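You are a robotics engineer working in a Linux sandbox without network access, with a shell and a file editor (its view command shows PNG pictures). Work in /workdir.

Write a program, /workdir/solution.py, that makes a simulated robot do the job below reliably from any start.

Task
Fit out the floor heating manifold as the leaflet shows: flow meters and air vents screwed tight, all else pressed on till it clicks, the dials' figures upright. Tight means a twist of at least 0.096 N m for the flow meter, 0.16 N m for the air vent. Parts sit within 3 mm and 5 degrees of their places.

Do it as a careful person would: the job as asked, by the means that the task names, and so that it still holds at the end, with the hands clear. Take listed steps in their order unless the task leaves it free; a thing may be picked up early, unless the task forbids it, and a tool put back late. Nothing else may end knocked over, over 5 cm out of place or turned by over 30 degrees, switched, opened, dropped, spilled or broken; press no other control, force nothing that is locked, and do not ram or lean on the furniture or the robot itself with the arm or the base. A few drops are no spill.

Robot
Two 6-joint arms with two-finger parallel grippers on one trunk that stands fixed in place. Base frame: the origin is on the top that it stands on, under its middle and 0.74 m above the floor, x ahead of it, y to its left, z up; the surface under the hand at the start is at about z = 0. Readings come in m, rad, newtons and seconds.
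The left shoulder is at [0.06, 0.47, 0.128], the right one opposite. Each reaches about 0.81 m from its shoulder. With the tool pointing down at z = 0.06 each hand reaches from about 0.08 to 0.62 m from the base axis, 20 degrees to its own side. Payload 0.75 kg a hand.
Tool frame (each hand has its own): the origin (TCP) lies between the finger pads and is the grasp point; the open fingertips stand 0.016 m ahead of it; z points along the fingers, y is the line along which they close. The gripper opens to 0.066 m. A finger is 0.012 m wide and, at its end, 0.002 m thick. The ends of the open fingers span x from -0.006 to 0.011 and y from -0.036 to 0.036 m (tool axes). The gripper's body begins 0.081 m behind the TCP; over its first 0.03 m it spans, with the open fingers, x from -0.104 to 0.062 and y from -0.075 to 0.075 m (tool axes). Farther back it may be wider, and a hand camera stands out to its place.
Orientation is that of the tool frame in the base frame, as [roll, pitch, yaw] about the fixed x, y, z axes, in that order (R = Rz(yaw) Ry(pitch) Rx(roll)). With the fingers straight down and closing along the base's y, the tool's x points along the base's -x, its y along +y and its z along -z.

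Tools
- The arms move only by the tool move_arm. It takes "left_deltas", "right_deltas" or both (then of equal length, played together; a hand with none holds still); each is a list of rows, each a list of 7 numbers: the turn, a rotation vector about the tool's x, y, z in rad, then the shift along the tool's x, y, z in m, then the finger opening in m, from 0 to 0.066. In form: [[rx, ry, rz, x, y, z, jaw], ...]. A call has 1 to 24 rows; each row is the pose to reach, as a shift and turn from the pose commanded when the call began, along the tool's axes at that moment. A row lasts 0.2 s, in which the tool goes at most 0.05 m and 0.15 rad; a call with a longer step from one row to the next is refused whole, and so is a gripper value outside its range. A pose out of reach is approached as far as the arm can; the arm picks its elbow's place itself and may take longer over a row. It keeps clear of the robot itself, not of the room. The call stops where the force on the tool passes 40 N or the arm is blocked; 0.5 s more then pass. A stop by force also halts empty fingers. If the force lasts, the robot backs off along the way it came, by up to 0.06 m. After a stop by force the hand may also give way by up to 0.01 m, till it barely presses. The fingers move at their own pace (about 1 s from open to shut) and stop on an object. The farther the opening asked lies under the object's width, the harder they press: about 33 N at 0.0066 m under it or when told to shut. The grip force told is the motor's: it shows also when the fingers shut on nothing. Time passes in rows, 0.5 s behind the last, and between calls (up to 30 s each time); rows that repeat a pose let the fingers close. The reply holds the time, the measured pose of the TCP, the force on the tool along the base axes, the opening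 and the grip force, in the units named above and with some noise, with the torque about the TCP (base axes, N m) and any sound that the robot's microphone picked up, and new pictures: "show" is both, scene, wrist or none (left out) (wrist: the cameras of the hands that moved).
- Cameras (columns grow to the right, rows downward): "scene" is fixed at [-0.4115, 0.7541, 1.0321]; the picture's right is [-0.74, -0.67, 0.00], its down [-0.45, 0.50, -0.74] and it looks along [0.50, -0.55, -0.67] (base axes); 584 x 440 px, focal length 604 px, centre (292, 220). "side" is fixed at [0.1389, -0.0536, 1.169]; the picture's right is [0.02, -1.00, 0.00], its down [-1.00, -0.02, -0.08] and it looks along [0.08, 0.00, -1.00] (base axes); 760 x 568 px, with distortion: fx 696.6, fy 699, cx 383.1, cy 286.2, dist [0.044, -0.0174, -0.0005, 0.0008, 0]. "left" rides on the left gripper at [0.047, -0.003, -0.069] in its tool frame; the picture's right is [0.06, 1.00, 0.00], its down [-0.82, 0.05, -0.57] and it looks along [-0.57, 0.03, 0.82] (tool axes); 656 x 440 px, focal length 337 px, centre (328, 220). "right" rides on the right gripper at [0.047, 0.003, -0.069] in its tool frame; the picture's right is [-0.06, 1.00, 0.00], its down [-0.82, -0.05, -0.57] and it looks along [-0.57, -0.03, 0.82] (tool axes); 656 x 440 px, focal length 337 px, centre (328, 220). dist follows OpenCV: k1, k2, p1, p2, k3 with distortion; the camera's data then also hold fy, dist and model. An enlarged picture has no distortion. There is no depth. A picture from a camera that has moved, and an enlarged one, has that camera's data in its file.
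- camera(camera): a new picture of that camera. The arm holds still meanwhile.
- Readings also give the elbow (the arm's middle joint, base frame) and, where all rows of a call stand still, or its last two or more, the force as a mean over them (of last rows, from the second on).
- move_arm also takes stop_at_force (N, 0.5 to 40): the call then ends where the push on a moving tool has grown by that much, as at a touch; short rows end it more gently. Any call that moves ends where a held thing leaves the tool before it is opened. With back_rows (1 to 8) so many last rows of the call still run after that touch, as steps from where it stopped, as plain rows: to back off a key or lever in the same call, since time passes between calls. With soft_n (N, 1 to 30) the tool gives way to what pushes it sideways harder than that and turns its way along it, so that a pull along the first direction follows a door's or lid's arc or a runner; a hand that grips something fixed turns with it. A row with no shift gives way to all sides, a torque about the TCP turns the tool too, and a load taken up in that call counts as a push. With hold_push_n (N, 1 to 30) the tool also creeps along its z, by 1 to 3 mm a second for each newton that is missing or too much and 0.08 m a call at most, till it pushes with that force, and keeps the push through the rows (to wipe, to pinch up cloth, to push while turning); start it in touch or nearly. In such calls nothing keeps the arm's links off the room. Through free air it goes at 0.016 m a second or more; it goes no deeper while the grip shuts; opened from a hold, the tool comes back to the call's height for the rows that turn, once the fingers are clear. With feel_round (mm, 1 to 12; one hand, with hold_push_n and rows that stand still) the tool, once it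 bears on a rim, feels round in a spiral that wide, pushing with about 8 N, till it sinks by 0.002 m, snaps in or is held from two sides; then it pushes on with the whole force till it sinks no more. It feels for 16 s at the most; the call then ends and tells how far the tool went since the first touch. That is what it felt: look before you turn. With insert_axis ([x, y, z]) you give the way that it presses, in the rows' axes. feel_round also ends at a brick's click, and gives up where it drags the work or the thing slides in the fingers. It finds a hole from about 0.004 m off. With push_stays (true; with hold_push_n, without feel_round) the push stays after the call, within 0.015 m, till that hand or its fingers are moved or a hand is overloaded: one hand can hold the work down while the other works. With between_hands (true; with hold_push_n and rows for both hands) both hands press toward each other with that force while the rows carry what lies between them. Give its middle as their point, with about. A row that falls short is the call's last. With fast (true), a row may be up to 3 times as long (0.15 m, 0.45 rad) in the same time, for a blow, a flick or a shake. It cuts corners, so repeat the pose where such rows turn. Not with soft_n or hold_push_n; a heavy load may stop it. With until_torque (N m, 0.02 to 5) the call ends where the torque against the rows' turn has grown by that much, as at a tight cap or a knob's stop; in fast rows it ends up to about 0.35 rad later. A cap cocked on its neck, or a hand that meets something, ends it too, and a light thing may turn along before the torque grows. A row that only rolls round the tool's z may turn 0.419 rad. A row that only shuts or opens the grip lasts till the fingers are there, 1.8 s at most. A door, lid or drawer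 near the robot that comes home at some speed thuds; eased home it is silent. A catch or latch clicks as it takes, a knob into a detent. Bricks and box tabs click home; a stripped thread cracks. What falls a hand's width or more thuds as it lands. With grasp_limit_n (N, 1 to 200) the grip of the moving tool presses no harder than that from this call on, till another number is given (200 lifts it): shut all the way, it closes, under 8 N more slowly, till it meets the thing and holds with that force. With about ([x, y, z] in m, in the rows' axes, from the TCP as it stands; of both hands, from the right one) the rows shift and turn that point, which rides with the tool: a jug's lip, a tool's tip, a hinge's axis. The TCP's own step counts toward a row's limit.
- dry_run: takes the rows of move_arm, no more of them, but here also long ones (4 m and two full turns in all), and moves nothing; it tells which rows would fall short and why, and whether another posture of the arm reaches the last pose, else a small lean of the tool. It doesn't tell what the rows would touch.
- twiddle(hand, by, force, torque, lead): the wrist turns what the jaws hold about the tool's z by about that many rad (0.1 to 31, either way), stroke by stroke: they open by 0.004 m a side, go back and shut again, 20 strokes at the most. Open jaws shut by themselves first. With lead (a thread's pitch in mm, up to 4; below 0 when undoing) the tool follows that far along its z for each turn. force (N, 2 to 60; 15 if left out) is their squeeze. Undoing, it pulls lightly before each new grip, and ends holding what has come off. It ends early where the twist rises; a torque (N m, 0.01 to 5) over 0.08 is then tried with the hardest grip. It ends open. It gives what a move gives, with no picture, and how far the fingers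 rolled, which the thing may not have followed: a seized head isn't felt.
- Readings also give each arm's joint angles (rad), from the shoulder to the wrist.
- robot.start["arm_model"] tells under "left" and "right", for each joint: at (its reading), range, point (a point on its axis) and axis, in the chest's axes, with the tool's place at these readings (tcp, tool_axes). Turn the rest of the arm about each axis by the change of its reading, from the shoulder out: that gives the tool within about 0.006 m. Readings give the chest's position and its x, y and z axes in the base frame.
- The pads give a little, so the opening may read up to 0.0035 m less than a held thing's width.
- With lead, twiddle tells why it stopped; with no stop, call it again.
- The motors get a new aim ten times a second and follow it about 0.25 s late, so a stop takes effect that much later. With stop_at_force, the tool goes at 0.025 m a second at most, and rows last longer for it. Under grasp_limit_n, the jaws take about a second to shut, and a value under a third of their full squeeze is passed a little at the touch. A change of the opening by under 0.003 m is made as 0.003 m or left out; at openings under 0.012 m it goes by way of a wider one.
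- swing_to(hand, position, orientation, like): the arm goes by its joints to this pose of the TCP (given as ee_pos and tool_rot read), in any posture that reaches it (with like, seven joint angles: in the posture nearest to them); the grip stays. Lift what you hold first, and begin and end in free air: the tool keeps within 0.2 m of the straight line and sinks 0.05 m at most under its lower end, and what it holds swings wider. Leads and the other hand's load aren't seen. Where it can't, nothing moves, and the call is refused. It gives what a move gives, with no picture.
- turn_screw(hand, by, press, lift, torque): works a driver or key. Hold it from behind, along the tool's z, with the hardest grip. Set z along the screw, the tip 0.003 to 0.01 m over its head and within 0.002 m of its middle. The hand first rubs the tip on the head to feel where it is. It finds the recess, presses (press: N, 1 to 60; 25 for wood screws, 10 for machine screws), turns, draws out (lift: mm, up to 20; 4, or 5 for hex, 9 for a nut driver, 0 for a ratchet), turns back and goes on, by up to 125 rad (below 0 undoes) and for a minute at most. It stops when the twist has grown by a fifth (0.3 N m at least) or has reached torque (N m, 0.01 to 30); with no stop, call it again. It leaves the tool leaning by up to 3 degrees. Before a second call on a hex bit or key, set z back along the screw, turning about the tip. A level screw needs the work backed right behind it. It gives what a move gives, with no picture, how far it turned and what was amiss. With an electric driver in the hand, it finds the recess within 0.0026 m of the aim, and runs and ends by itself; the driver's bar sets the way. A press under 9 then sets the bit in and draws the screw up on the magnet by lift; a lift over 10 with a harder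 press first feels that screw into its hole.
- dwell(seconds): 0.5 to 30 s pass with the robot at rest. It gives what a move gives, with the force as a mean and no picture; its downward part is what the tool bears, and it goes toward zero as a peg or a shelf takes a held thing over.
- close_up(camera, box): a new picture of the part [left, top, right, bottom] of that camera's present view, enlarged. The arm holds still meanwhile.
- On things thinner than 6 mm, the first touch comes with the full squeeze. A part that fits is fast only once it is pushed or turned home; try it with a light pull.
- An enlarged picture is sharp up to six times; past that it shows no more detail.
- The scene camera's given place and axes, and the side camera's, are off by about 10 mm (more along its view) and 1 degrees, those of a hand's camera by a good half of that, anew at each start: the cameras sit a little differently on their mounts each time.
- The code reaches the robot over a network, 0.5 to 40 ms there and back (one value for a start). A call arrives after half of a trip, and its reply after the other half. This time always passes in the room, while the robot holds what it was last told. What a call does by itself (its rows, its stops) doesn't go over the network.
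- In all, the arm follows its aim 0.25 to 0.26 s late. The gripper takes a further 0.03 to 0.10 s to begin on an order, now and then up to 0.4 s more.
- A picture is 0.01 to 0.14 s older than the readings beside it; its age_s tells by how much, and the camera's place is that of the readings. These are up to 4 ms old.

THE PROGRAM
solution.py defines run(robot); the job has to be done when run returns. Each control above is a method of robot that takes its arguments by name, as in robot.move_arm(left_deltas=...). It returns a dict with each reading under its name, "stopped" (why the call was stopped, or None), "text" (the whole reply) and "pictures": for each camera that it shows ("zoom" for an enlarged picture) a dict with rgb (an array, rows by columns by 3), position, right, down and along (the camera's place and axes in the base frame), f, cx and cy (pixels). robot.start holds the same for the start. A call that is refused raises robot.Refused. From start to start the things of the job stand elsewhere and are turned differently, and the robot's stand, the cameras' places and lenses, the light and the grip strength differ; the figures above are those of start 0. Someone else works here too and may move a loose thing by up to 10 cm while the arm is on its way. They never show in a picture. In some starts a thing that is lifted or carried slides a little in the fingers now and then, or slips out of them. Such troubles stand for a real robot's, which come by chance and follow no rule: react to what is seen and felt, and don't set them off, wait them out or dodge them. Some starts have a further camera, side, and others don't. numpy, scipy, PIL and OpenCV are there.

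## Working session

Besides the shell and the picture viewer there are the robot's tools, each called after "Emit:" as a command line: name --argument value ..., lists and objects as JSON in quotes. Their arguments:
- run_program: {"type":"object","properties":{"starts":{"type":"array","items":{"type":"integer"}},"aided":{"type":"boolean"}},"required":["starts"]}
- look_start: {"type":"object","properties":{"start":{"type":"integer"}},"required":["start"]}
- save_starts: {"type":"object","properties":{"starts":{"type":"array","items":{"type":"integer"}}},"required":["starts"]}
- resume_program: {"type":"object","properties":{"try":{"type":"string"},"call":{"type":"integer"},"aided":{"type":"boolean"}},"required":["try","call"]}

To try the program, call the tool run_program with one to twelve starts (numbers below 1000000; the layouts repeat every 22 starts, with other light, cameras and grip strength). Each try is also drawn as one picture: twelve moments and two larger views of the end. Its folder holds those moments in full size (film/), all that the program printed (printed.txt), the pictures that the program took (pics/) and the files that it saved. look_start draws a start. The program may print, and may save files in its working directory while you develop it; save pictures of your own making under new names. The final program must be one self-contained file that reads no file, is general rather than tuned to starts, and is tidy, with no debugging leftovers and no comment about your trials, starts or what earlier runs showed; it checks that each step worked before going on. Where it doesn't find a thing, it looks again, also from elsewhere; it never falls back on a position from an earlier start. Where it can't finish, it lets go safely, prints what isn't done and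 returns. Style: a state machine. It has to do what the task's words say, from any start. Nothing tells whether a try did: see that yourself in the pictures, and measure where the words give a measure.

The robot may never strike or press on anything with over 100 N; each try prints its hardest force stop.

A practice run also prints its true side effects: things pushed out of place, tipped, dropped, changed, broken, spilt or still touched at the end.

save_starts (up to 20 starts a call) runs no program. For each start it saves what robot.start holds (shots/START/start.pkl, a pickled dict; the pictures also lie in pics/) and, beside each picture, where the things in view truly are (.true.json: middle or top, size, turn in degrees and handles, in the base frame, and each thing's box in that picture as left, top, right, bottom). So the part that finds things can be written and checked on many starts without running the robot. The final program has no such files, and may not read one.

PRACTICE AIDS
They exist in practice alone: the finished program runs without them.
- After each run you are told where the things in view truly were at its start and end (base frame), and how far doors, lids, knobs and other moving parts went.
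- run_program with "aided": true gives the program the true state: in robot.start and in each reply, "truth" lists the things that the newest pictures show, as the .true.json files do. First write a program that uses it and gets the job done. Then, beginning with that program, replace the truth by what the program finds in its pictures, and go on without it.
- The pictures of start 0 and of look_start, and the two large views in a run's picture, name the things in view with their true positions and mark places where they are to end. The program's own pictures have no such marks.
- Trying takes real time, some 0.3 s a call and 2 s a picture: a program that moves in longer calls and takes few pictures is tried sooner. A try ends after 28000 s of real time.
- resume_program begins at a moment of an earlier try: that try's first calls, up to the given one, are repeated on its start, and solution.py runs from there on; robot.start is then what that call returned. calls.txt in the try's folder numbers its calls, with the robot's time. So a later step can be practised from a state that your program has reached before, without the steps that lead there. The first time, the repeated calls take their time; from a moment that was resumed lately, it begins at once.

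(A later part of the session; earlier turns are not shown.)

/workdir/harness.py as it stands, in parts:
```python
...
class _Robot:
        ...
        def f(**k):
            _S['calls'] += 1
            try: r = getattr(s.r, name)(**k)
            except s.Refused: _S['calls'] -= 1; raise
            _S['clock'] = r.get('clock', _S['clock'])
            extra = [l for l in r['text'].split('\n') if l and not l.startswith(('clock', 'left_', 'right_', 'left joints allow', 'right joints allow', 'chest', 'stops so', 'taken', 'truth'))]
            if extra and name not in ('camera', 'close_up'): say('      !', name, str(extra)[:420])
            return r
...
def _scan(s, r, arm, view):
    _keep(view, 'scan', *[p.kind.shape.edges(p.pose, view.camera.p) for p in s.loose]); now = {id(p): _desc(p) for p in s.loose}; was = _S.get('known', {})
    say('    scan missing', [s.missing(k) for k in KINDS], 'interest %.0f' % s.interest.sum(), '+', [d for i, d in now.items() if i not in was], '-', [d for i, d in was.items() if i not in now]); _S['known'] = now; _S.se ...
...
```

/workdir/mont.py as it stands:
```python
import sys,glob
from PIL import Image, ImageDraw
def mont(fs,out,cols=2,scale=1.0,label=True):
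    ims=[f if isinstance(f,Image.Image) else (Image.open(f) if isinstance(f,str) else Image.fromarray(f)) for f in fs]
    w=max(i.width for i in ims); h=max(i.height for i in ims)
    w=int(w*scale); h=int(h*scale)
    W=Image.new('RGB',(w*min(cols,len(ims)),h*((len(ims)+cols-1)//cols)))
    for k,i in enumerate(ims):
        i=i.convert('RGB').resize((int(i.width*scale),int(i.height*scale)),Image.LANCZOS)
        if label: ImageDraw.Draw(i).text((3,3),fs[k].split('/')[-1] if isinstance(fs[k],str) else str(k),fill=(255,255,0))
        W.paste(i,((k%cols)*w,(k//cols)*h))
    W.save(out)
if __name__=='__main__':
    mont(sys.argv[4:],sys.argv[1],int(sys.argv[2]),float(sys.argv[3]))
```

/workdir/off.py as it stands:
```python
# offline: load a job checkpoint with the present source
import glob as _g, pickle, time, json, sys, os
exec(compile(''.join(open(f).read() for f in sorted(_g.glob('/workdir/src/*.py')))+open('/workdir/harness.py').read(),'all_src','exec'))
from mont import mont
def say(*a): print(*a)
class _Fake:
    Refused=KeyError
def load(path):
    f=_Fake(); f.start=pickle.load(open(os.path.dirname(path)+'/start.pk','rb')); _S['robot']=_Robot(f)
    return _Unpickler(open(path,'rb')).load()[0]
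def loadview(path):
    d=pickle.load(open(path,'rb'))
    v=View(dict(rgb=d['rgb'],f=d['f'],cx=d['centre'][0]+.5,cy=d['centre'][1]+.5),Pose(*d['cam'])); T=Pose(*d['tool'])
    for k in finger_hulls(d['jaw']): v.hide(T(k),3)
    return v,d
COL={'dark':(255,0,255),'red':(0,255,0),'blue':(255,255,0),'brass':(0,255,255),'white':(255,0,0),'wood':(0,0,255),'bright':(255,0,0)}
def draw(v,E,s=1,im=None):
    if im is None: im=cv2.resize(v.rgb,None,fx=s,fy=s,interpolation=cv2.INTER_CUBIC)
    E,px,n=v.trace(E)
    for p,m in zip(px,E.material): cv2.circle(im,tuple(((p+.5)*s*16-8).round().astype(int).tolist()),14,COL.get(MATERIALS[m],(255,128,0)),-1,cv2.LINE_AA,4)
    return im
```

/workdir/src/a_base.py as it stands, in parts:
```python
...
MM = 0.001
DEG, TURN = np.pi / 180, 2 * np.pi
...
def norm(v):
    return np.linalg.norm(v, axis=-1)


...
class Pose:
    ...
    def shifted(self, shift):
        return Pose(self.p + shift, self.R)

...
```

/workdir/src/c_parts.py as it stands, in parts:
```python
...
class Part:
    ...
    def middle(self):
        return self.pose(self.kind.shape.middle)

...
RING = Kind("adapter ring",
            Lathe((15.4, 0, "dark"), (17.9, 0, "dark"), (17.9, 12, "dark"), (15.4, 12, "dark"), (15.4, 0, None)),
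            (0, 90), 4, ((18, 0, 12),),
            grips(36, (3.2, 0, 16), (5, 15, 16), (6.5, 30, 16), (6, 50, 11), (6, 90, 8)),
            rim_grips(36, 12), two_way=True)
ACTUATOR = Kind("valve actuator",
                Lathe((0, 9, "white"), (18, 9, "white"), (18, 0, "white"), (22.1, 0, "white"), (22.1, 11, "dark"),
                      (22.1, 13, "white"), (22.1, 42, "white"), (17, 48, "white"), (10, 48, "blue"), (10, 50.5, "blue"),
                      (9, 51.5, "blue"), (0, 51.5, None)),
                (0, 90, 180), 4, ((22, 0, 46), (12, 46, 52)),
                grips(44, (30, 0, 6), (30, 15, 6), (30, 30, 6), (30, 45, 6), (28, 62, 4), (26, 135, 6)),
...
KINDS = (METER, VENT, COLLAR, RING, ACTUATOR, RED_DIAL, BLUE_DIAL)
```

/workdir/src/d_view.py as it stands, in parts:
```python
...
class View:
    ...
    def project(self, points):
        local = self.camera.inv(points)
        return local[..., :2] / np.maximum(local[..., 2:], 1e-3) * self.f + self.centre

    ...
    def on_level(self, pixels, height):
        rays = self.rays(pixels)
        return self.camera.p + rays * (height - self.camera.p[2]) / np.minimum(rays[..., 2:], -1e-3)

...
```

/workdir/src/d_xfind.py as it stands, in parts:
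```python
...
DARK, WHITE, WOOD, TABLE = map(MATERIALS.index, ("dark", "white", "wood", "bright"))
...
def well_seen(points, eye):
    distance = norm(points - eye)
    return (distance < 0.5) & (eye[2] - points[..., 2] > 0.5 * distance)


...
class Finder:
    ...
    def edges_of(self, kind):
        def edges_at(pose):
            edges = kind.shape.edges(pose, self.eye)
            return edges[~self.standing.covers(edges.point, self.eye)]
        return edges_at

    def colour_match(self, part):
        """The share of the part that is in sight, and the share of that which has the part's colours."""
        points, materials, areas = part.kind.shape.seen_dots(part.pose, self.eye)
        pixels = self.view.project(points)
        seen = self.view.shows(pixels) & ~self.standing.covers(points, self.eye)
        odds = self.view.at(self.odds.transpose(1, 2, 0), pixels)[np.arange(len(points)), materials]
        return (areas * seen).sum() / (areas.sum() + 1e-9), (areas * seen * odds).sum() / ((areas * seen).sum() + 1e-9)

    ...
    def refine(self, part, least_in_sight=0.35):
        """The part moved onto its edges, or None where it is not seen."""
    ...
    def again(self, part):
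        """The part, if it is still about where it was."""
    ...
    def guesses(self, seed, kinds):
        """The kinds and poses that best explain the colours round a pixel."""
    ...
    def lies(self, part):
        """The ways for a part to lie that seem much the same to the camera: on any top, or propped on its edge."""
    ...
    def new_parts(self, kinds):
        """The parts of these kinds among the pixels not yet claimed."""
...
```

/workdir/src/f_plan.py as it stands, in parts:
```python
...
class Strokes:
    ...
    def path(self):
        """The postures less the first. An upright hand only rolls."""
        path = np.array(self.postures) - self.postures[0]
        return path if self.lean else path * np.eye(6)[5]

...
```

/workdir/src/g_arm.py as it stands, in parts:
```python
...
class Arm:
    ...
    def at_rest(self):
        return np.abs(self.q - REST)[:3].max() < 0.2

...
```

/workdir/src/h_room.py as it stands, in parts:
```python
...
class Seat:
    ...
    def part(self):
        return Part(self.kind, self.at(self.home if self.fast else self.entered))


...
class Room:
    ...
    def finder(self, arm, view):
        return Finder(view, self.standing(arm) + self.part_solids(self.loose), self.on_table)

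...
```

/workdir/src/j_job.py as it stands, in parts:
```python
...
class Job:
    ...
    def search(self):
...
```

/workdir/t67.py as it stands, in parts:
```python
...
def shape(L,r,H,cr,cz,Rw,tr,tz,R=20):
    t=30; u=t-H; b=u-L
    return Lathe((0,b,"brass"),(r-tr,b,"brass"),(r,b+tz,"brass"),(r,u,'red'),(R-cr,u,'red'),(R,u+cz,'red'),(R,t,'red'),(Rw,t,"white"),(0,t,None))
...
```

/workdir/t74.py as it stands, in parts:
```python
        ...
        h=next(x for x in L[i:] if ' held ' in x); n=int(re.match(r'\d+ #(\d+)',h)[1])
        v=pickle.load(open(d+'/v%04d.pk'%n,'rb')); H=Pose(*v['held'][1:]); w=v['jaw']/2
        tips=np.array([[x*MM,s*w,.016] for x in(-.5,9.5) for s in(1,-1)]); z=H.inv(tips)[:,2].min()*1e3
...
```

View /workdir/v/a.png

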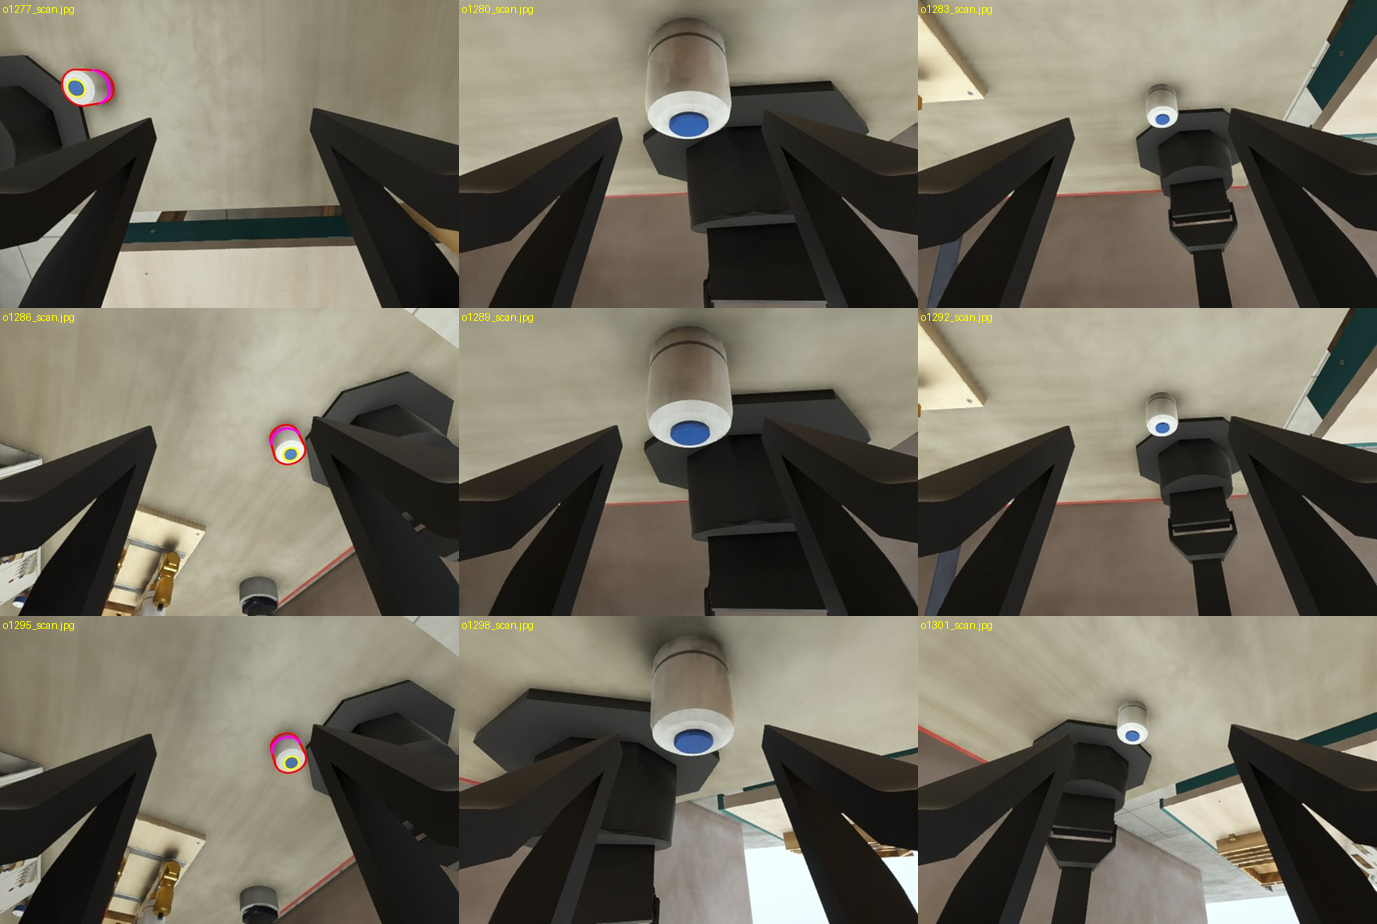

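```bash
cd /workdir && cat > t75.py <<'E'
exec(open('off.py').read())
def say(*a): pass
d='runs/035_start12/'
job=load(d+'j1277.pk'); room=job.room
def test(n,part):
    v,D=loadview(d+'v%04d.pk'%n); arm=[a for a in room.arms if a.hand==D['hand']][0]; F=room.finder(arm,v)
    ins,m=F.colour_match(part)
    if ins<.3 or norm(part.middle-F.eye)>.55: return
    spread=np.diag([0.02,0.02,0.12,4*MM,4*MM,1.5*MM])
    best=None
    for pts,px in [(None,None)]+list(v.search(F.edges_of(part.kind)(part.pose),25,keep=2)):
        P=part.pose
        if pts is not None:
            b,a=(v.on_level(w.mean(0),part.middle[2]) for w in (v.project(pts),px)); P=P.shifted(a-b)
        fit=v.fit(F.edges_of(part.kind),P,P(part.kind.shape.middle),spread,(6,3))
        if not best or fit.share>best.share: best=fit
    q=Part(part.kind,best.pose); ins,m=F.colour_match(q)
    print(n,'dist %.2f well %d in %.2f match %.2f share %.2f'%(norm(part.middle-F.eye),well_seen(part.middle,F.eye),ins,m,best.share),(q.middle-part.middle)*1e3,'again',bool(F.again(part)),'new',[p.kind.name for p in F.new_parts([part.kind]) if norm(p.middle-part.middle)<.03])
N=sorted(int(f[-12:-8].lstrip('o')) if 0 else int(os.path.basename(f)[1:5]) for f in _g.glob(d+'o*_scan.jpg'))
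A=ACTUATOR.at_rest(np.array([-.1235,-.4445,0]),0,0); R=RING.at_rest(np.array([.027,-.517,0]),0,0)
for n in N:
    if n>22 and n<1330: test(n,A)
print('ring')
for n in N:
    if 22<n<1100: test(n,R)
E
python3 t75.py
```

```text
323 dist 0.54 well 0 in 1.00 match 0.71 share 0.64 [ 1.5 -1.8  0.8] again True new []
341 dist 0.34 well 1 in 1.00 match 0.94 share 0.66 [-0.7  1.2 -2.3] again True new []
1049 dist 0.48 well 1 in 0.79 match 0.73 share 0.56 [ 2.  -2.8  1.7] again True new []
1095 dist 0.34 well 1 in 0.67 match 0.78 share 0.55 [-0.4 -1.  -0.7] again True new []
1249 dist 0.37 well 1 in 1.00 match 0.91 share 0.65 [-0.   2.2 -1.7] again True new []
1277 dist 0.37 well 1 in 1.00 match 0.68 share 0.67 [-0.9 -0.  -0. ] again True new ['valve actuator']
1280 dist 0.13 well 1 in 1.00 match 0.45 share 0.76 [0.8 0.3 0.1] again False new []
1283 dist 0.35 well 1 in 1.00 match 0.51 share 0.76 [0.2 0.2 1.9] again True new []
1286 dist 0.36 well 1 in 1.00 match 0.78 share 0.61 [-1.1  1.3 -1.1] again True new ['valve actuator']
1289 dist 0.13 well 1 in 1.00 match 0.44 share 0.76 [0.7 0.3 0.1] again False new []
1292 dist 0.35 well 1 in 1.00 match 0.51 share 0.79 [0.5 0.2 2. ] again True new []
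1295 dist 0.36 well 1 in 1.00 match 0.76 share 0.58 [-1.   1.1 -0.8] again True new ['valve actuator']
1298 dist 0.13 well 1 in 1.00 match 0.44 share 0.66 [0.6 0.2 0.2] again False new []
1301 dist 0.35 well 1 in 1.00 match 0.63 share 0.64 [-0.2 -0.3  0.6] again True new []
1304 dist 0.38 well 1 in 1.00 match 0.64 share 0.58 [-1.  -1.5 -0.2] again True new []
1312 dist 0.35 well 1 in 0.88 match 0.84 share 0.60 [-1.1  0.6 -1.1] again True new ['valve actuator']
1316 dist 0.13 well 1 in 1.00 match 0.45 share 0.75 [0.7 0.3 0.1] again False new []
1319 dist 0.35 well 1 in 1.00 match 0.49 share 0.78 [0.3 0.1 1.6] again False new []
1322 dist 0.38 well 1 in 1.00 match 0.65 share 0.67 [-0.8  0.4  0.5] again True new ['valve actuator']
1325 dist 0.13 well 1 in 1.00 match 0.45 share 0.74 [0.7 0.1 0.1] again False new []
1328 dist 0.35 well 1 in 1.00 match 0.51 share 0.79 [0.7 0.4 1.6] again True new []
ring
327 dist 0.41 well 1 in 1.00 match 0.88 share 0.86 [-0.6  0.2 -1.1] again True new []
338 dist 0.41 well 1 in 0.32 match 0.94 share 0.79 [-1.1 -0.1  0.1] again False new []
341 dist 0.38 well 1 in 1.00 match 0.92 share 0.88 [-0.9  0.4 -1.5] again True new []
1056 dist 0.39 well 1 in 0.49 match 0.94 share 0.87 [ 0.8  0.2 -0.1] again True new []
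1095 dist 0.41 well 1 in 1.00 match 0.94 share 0.87 [ 0.4 -0.4 -0.7] again True new ['adapter ring']
1098 dist 0.14 well 1 in 1.00 match 0.98 share 0.91 [0.1 0.1 0.6] again True new ['adapter ring']
```

```bash
cd /workdir && cat > t76.py <<'E'
exec(open('off.py').read())
def say(*a): pass
d='runs/035_start12/'
job=load(d+'j1277.pk'); room=job.room
A=ACTUATOR.at_rest(np.array([-.1235,-.4445,0]),0,0); R=RING.at_rest(np.array([.027,-.517,0]),0,0)
ims=[]
for n,part in ((327,R),(341,R),(341,A),(1249,A),(1283,A),(1280,A)):
    v,D=loadview(d+'v%04d.pk'%n); arm=[a for a in room.arms if a.hand==D['hand']][0]; F=room.finder(arm,v)
    px=v.project(part.middle).round().astype(int); x,y=px; r=40 if n!=1280 else 100
    sl=(slice(max(y-r,0),y+r),slice(max(x-r,0),x+r))
    thick = cv2.GaussianBlur(F.seeds.astype(np.float32), (0, 0), 3) * F.seeds
    t=thick[sl]; k=np.unravel_index(t.argmax(),t.shape); seed=np.array([k[1]+sl[1].start,k[0]+sl[0].start])
    G=F.guesses(seed,KINDS)
    print(n,part.kind.name,'thick %.2f'%t.max(),[(g.kind.name,round(g.tilt/DEG),round(norm(g.middle-part.middle)*1e3),[r_ and round(r_.merit,2) for r_ in (F.refine(t_,.5) for t_ in F.lies(g))]) for g in G])
    vis=np.stack([F.odds[WHITE],F.odds[DARK],F.odds[WOOD]],-1).clip(0,1)*255
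    ims.append(np.vstack([cv2.resize(a[sl].astype(np.uint8),(220,220),interpolation=cv2.INTER_NEAREST) for a in (v.rgb,vis,np.stack([F.seeds*255,F.blocked*255,F.seeds*0],-1))]))
cv2.imwrite('v/a.png',np.hstack(ims)[...,::-1])
E
python3 t76.py
```

```text
327 adapter ring thick 0.83 [('adapter ring', 0, 2, [np.float64(0.76)]), ('adapter ring', 90, 14, [np.float64(0.31)])]
341 adapter ring thick 0.88 [('adapter ring', 0, 3, [np.float64(0.81)])]
341 valve actuator thick 1.00 [('valve actuator', 0, 1, [np.float64(0.62)]), ('valve actuator', 90, 11, [None]), ('valve actuator', 180, 6, [None])]
1249 valve actuator thick 1.00 [('valve actuator', 0, 2, [np.float64(0.6)]), ('valve actuator', 90, 11, [None]), ('valve actuator', 180, 4, [None])]
1283 valve actuator thick 0.98 [('valve actuator', 180, 33, []), ('valve actuator', 90, 31, []), ('blue dial', 90, 30, [None]), ('red dial', 90, 30, [None])]
1280 valve actuator thick 1.00 [('flow meter', 96, 39, [None]), ('red dial', 90, 43, [None]), ('blue dial', 90, 43, [None]), ('red dial', 52, 35, [None])]
```

View /workdir/v/a.png

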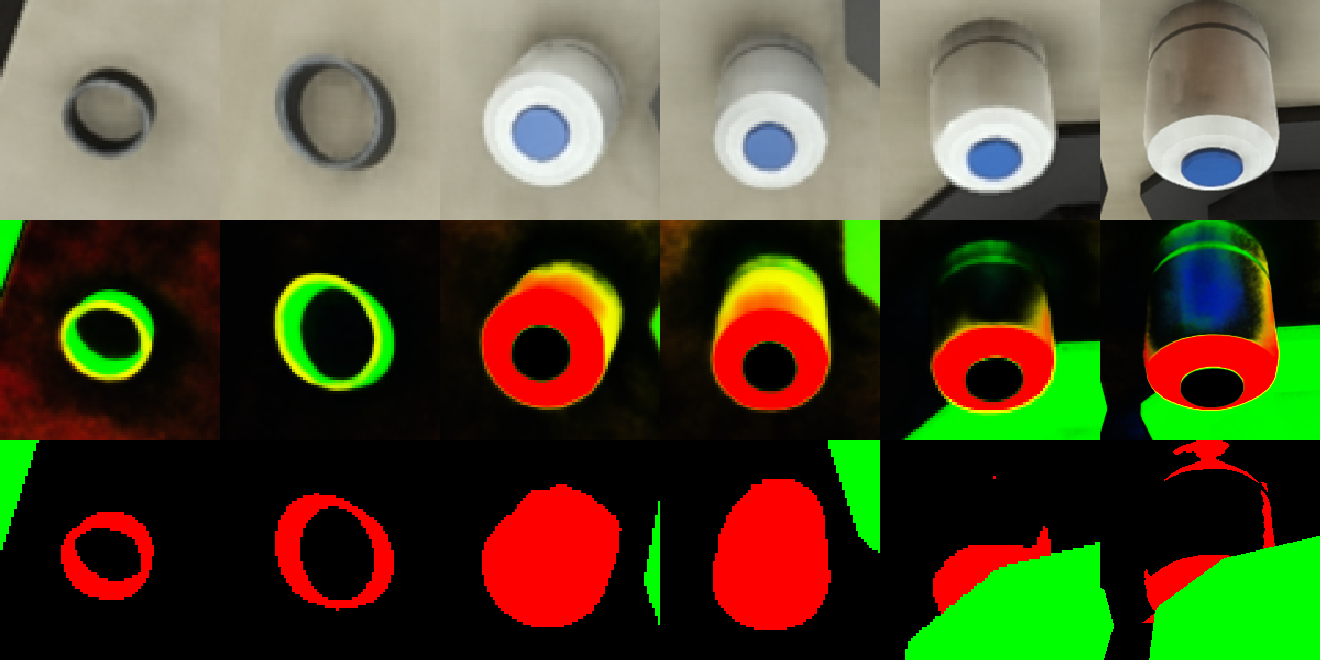

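```bash
cd /workdir && cat > t77.py <<'E'
exec(open('off.py').read())
def say(*a): pass
d='runs/035_start12/'
job=load(d+'j1277.pk'); room=job.room
ims=[]
for n in (327,341,1249,1304):
    v,D=loadview(d+'v%04d.pk'%n); arm=[a for a in room.arms if a.hand==D['hand']][0]; F=room.finder(arm,v)
    im=v.rgb.copy(); im[F.seeds]=im[F.seeds]*.5+(127,0,0); im[F.blocked]=im[F.blocked]*.7+(0,60,0)
    g=F.guesses; S=[]
    F.guesses=lambda seed,kinds:(S.append(seed),g(seed,kinds))[1]
    t=time.time(); P=F.new_parts(KINDS); print(n,len(S),len(P),'%.1fs'%(time.time()-t))
    for s in S: cv2.circle(im,s.tolist(),3,(255,255,0),-1)
    ims.append(im)
cv2.imwrite('v/a.png',np.vstack([np.hstack(ims[:2]),np.hstack(ims[2:])])[...,::-1])
E
python3 t77.py
```

```text
327 24 1 3.4s
341 24 0 4.5s
1249 24 0 4.2s
1304 6 0 1.1s
```

View /workdir/v/a.png

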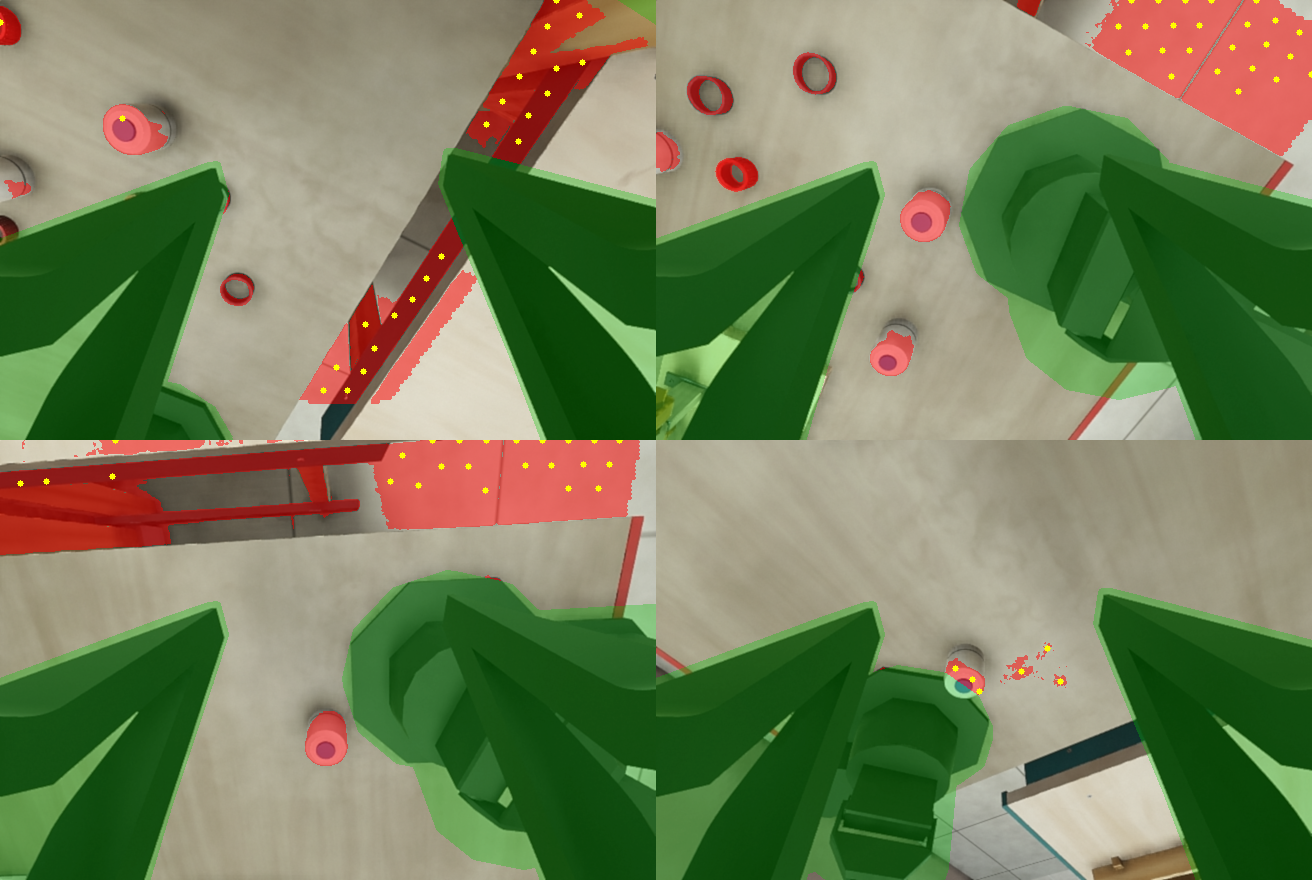

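```bash
cd /workdir && ls && wc -l src/* && cat src/d_xfind.py
```

```text
__pycache__
a1.txt
a2.txt
ba0.py
cal.pkl
cal2.pkl
cam.py
colours.pkl
dev.py
e1.py
e2.py
e3.py
ed.py
g.json
geo0.py
h_cap.py
h_feel.py
h_fric.py
h_gap.py
h_lash.py
h_order.py
h_over.py
h_survey.py
h_twist.py
h_x.py
harness.py
kin.py
leaflets.pkl
lg.sh
lib.py
mk.py
mont.py
mounts.pkl
o1.txt
o2.txt
off.py
pics
plot.py
rows11.pk
rows2.pk
runs
shots
sm.sh
solution.py
src
src_bak1
src_bak2
src_bak3
src_bak4
start0
t1.py
t10.py
t11.py
t12.py
t13.py
t14.py
t15.py
t16.py
t17.py
t18.py
t19.py
t2.py
t20.py
t21.py
t22.py
t23.py
t24.py
t25.py
t26.py
t27.py
t28.py
t29.py
t3.py
t30.py
t31.py
t32.py
t33.py
t34.py
t35.py
t36.py
t37.py
t38.py
t39.py
t4.py
t40.py
t41.py
t42.py
t43.py
t44.py
t45.py
t46.py
t47.py
t48.py
t49.py
t5.py
t50.py
t51.py
t52.py
t53.py
t54.py
t55.py
t56.py
t57.py
t58.py
t59.py
t6.py
t60.py
t61.py
t62.py
t63.py
t64.py
t65.py
t66.py
t67.py
t68.py
t69.py
t7.py
t70.py
t71.py
t72.py
t73.py
t74.py
t75.py
t76.py
t77.py
t8.py
t9.py
tm.py
truth1.pkl
v
views.pkl
worlds.py
x.py
zooms.pkl
   105 src/a_base.py
   227 src/b_shapes.py
    94 src/c_bench.py
   144 src/c_parts.py
   168 src/d_view.py
   226 src/d_xfind.py
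   181 src/e_hand.py
   214 src/f_plan.py
   172 src/g_arm.py
   263 src/h_room.py
   190 src/i_choose.py
   445 src/j_job.py
  2429 total


# ---------------------------------------------------------------- finding loose parts

# For each material, the mean and the spread of red over green, blue over green and brightness,
# all as logarithms and against the colour of the table ("bright").
COLOURS = np.array([
    [(-0.03, 0.07, -1.10), (0.055, 0.07, 0.38)],
    [(0.80, -0.06, -0.90), (0.24, 0.12, 0.50)],
    [(-0.45, 0.50, -0.30), (0.18, 0.18, 0.45)],
    [(0.20, -0.65, -0.45), (0.12, 0.22, 0.50)],
    [(-0.03, 0.085, 0.15), (0.04, 0.035, 0.30)],
    [(0.08, -0.17, 0.15), (0.055, 0.08, 0.25)],
    [(0.00, -0.01, -0.10), (0.025, 0.025, 0.28)]], np.float32)
DARK, WHITE, WOOD, TABLE = map(MATERIALS.index, ("dark", "white", "wood", "bright"))
TOPS = ((0.0, None), (BOARD_TOP * MM, Solids(BENCH_SOLIDS[:1])), (BLOCK_TOP * MM, Solids(BENCH_SOLIDS[1:2])))


def well_seen(points, eye):
    distance = norm(points - eye)
    return (distance < 0.5) & (eye[2] - points[..., 2] > 0.5 * distance)


def best_of(parts):
    return max(filter(None, parts), key=lambda part: part.merit, default=None)


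class Finder:
    """Finds loose parts in one view: by their colours first, and then by their edges."""

    def __init__(self, view, standing, on_table):
        """standing: the solids that are no loose parts. on_table(points): whether they lie where parts can be."""
        self.view, self.eye, self.standing = view, view.camera.p, Solids(standing)
        hand = view.hidden.copy()
        for hull in self.standing.hulls()[2:] + BENCH_CAPS:
            view.hide(hull, 3)
        self.blocked = view.hidden > 0
        for hull in self.standing.hulls()[:2]:
            view.hide(hull, 1)
        bare, view.hidden = view.hidden == 0, hand
        pixels = np.stack(np.meshgrid(*map(np.arange, view.size)), -1)[::4, ::4]
        points = view.on_level(pixels, 0)
        ground = cv2.resize((on_table(points) & well_seen(points, self.eye)).astype(np.uint8), view.size) > 0
        smooth = cv2.GaussianBlur(view.rgb.astype(np.float32), (0, 0), 0.8)
        table = bare & ground if (bare & ground).sum() > 5000 else hand == 0
        logs = np.log((smooth + 8) / (np.median(smooth[table][::7], 0) + 8))
        colour = logs @ np.float32([[1, 0, 1 / 3], [-1, -1, 1 / 3], [0, 1, 1 / 3]])
        odds = np.array([(1 + (((colour - mean) / spread) ** 2).sum(2) / 6) ** -4.5 / spread.prod() ** 0.7
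                         for mean, spread in COLOURS])
        self.odds = odds / odds.sum(0)
        self.odds[DARK] += self.odds[WHITE] * np.clip(0.7 - 4 * colour[..., 2], 0, 1)  # gloss on black
        self.seeds = (self.odds[WOOD] + self.odds[TABLE] < 0.3) & ground & ~self.blocked

    def edges_of(self, kind):
        def edges_at(pose):
            edges = kind.shape.edges(pose, self.eye)
            return edges[~self.standing.covers(edges.point, self.eye)]
        return edges_at

    def colour_match(self, part):
        """The share of the part that is in sight, and the share of that which has the part's colours."""
        points, materials, areas = part.kind.shape.seen_dots(part.pose, self.eye)
        pixels = self.view.project(points)
        seen = self.view.shows(pixels) & ~self.standing.covers(points, self.eye)
        odds = self.view.at(self.odds.transpose(1, 2, 0), pixels)[np.arange(len(points)), materials]
        return (areas * seen).sum() / (areas.sum() + 1e-9), (areas * seen * odds).sum() / ((areas * seen).sum() + 1e-9)

    def dropped(self, part, level):
        """The part slid along the line of sight till it lies on this level."""
        ray = part.middle - self.eye
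        return Part(part.kind, part.pose.shifted(ray * (level - part.lowest) / ray[2]))

    def refine(self, part, least_in_sight=0.35):
        """The part moved onto its edges, or None where it is not seen."""
        tips = part.propped or part.kind in DIALS and 0.1 < part.tilt < 1.2
        tipping = unit(np.cross(Z, part.pose.axis)) * tips
        spread = np.c_[np.diag([0.02, 0.02, 0.12, 4 * MM, 4 * MM, 1.5 * MM]), np.r_[0.1 * tipping, 0, 0, 0]]
        fit = self.view.fit(self.edges_of(part.kind), part.pose, part.middle, spread, (6, 6, 3) if tips else (6, 3))
        found = Part(part.kind, fit.pose)
        in_sight, match = self.colour_match(found)
        if in_sight < least_in_sight or match < 0.5 or fit.share < 0.45 or match + fit.share < 1.2:
            return None
        spin = part.pose.twist_to(fit.pose)[:3]
        pose = part.pose.turned(spin @ tipping * tipping, part.middle).turned(spin[2] * Z, part.middle)
        found = self.dropped(Part(part.kind, pose.shifted(found.middle - part.middle)), part.lowest)
        found.doubt = norm(found.middle - self.eye) ** 2 * 0.05 / in_sight ** 2
        if part.propped and part.kind not in DIALS and not -5 * MM < self.room_round(found) < 4 * MM:
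            return None
        found.merit = match * fit.share * in_sight ** 0.3 * found.likelihood
        return found

    def room_round(self, part):
        return self.standing.gaps(part.pose(part.kind.shape.dots[0][::3])).min()

    def again(self, part):
        """The part, if it is still about where it was."""
        reach = (10 * MM + part.doubt) * self.view.f / norm(part.middle - self.eye)
        found = [self.refine(part)]
        if not found[0] or found[0].merit < 0.6:
            for points, pixels in self.view.search(self.edges_of(part.kind)(part.pose), reach, keep=2):
                before, after = (self.view.on_level(where.mean(0), part.middle[2])
                                 for where in (self.view.project(points), pixels))
                found.append(self.refine(Part(part.kind, part.pose.shifted(after - before))))
        return best_of(found)

    def claim(self, part):
        """Takes the part's pixels out of the search."""
        outline = cv2.convexHull(self.view.project(part.pose(part.kind.shape.hull)).round().astype(np.int32))
        mask = cv2.fillConvexPoly(np.zeros(self.seeds.shape, np.uint8), outline, 1)
        self.blocked |= mask > 0
        self.seeds &= cv2.dilate(mask, np.ones((7, 7))) == 0

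    def guesses(self, seed, kinds):
        """The kinds and poses that best explain the colours round a pixel."""
        view, margin = self.view, 200
        evidence = np.where(self.blocked, 0, 1.7 * self.odds[:WOOD] - 0.7 + 0.5 * self.odds[WOOD])
        evidence = np.pad(evidence, ((0, 0), (margin, margin), (margin, margin)))
        steps = np.arange(-27, 28, 3) * MM
        shifts = np.array([(x, y, 0) for x in steps for y in steps if math.hypot(x, y) < 28 * MM])
        odds, guesses = self.odds[:WOOD, seed[1], seed[0]], []
        for kind in kinds:
            if odds[kind.shape.dots[2]].max() < 0.5 * odds.max():
                continue
            for tilt in kind.rests:
                middle = view.on_level(seed, kind.at_rest(Z, tilt, 0).middle[2])
                slides = np.rint(view.project(middle + shifts) - view.project(middle)).astype(int)
                best = (0, kind, None)
                for bearing in np.arange(0, 180 if kind.two_way else 360, 18 if tilt % 180 else 360) * DEG:
                    pose = kind.at_rest(middle, tilt, bearing).pose
                    points, materials, areas = kind.shape.seen_dots(pose, self.eye, 2)
                    pixels = np.rint(view.project(points)).astype(int) + slides[:, None] + margin
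                    pixels = np.clip(pixels, 0, view.size + 2 * margin - 1)
                    scores = evidence[materials, pixels[..., 1], pixels[..., 0]] @ areas
                    if scores.max() > best[0]:
                        best = (scores.max(), kind, pose.shifted(shifts[scores.argmax()]))
                guesses.append(best)
        guesses.sort(key=lambda guess: -guess[0])
        return [Part(kind, pose) for score, kind, pose in guesses[:4] if score > max(3, 0.55 * guesses[0][0])]

    def lies(self, part):
        """The ways for a part to lie that seem much the same to the camera: on any top, or propped on its edge."""
        for level, top in TOPS:
            there = self.dropped(part, level)
            carried = top is None or top.gaps(there.middle[None] * (1, 1, 0)).min() < 0
            if carried and self.room_round(there) > -6 * MM:
                yield there
        if part.kind in (METER, VENT) and part.tilt > 1 and self.room_round(part) < -2 * MM:
            tipping = unit(np.cross(Z, part.pose.axis))
            for angle in np.outer(np.arange(8, 37, 4), (-1, 1)).ravel() * DEG:
                there = self.dropped(Part(part.kind, part.pose.turned(angle * tipping, part.middle)), 0)
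                if self.room_round(there) > -2 * MM:
                    yield there
                    break

    def new_parts(self, kinds):
        """The parts of these kinds among the pixels not yet claimed."""
        parts = []
        for _ in range(24):
            thick = cv2.GaussianBlur(self.seeds.astype(np.float32), (0, 0), 3) * self.seeds
            seed = np.array(np.unravel_index(thick.argmax(), thick.shape))[::-1]
            if thick.max() < 0.4:
                break
            found = best_of(self.refine(there, 0.5) for guess in self.guesses(seed, kinds) for there in self.lies(guess))
            found = found if found and found.merit > 0.42 else None
            if found:
                parts.append(found)
                self.claim(found)
            radius = (4 if found else 14) * MM * self.view.f / norm(self.view.on_level(seed, 0.02) - self.eye)
            self.seeds &= cv2.circle(np.ones(thick.shape, np.uint8), seed.tolist(), int(radius) + 1, 0, -1) > 0
        return parts


def find_leaflet(views):
    """The leaflet's pose, as the one at which its border is most clearly brighter inside than outside."""
    def votes(poses):
        total = np.zeros(len(poses))
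        sides = [np.array([pose(LEAFLET_BORDER.point + side * LEAFLET_BORDER.out) for pose in poses]) for side in (-gap, gap)]
        for view in views:
            hand = view.hidden.copy()
            for hull in BENCH.hulls():
                view.hide(hull, 2)
            inside, outside = (view.project(side) for side in sides)
            grey = cv2.GaussianBlur(view.smooth[..., 2], (0, 0), 1.0)
            step = np.clip(view.at(grey, inside) - view.at(grey, outside), -0.12, 0.12) - 0.03
            total += (step * view.shows(inside) * view.shows(outside)).sum(1)
            view.hidden = hand
        return total

    best, span = np.array([0.24, 0, 0]), np.array([0.09, 0.1, 10 * DEG])
    for counts, gap in (((21, 23, 11), 7 * MM), ((9, 9, 9), 3 * MM)):
        grid = np.stack(np.meshgrid(*map(np.linspace, best - span, best + span, counts)), -1).reshape(-1, 3)
        scores = votes([Pose([x, y, 0], about_z(angle)) for x, y, angle in grid])
        best, span = grid[scores.argmax()], 2.4 * span / (np.array(counts) - 1)
    return Pose([*best[:2], 0], about_z(best[2]))


def read_dial(view, pose):
    """A dial's pose, turned about its axis till its x is the top of its figures, or None if they are not clear.

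    Its face has a tick every 15 degrees up to 120 either side of the top, and a figure or the unit every 60.
    """
    angles = np.arange(360) * DEG
    radial = np.c_[np.cos(angles), np.sin(angles), 0 * angles]

    def ink(inner, outer):
        pixels = view.project(pose(np.linspace(inner, outer, 9)[:, None, None] * MM * radial + RED_DIAL.shape.top * Z))
        red = cv2.remap(view.smooth[..., 0], pixels.astype(np.float32), None, cv2.INTER_LINEAR).mean(0)
        shown = view.shows(pixels).all(0)
        return -np.log(red + 0.01), shown

    def match(values, shown, pattern, width):
        def circular(a, b):
            return np.fft.irfft(np.fft.rfft(a) * np.conj(np.fft.rfft(b)), 360)
        window = np.exp(-0.5 * (wrap(angles) / width) ** 2)
        ripple = (values - circular(values * shown, window) / (circular(shown, window) + 1e-6)) * shown
        return circular(ripple, pattern) / (norm(ripple) * np.sqrt(circular(shown, pattern ** 2).clip(1)) + 1e-9)

    ticks = match(*ink(13.6, 15.4), np.cos(24 * angles) * np.sign(126 * DEG - np.abs(wrap(angles))), 8 * DEG)
    figures = match(*ink(7.5, 12), np.cos(6 * angles), 30 * DEG)
    scores = ticks + 0.5 * figures
    best = scores.argmax()
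    rival = scores[np.abs(wrap(angles - angles[best])) > 10 * DEG].max()
    if ticks[best] < 0.35 or scores[best] - rival < 0.08:
        return None
    before, here, after = ticks[np.arange(best - 1, best + 2) % 360]
    return pose @ Pose(R=about_z((best + np.clip(0.5 * (before - after) / min(before - 2 * here + after, -1e-6), -1, 1)) * DEG))
```

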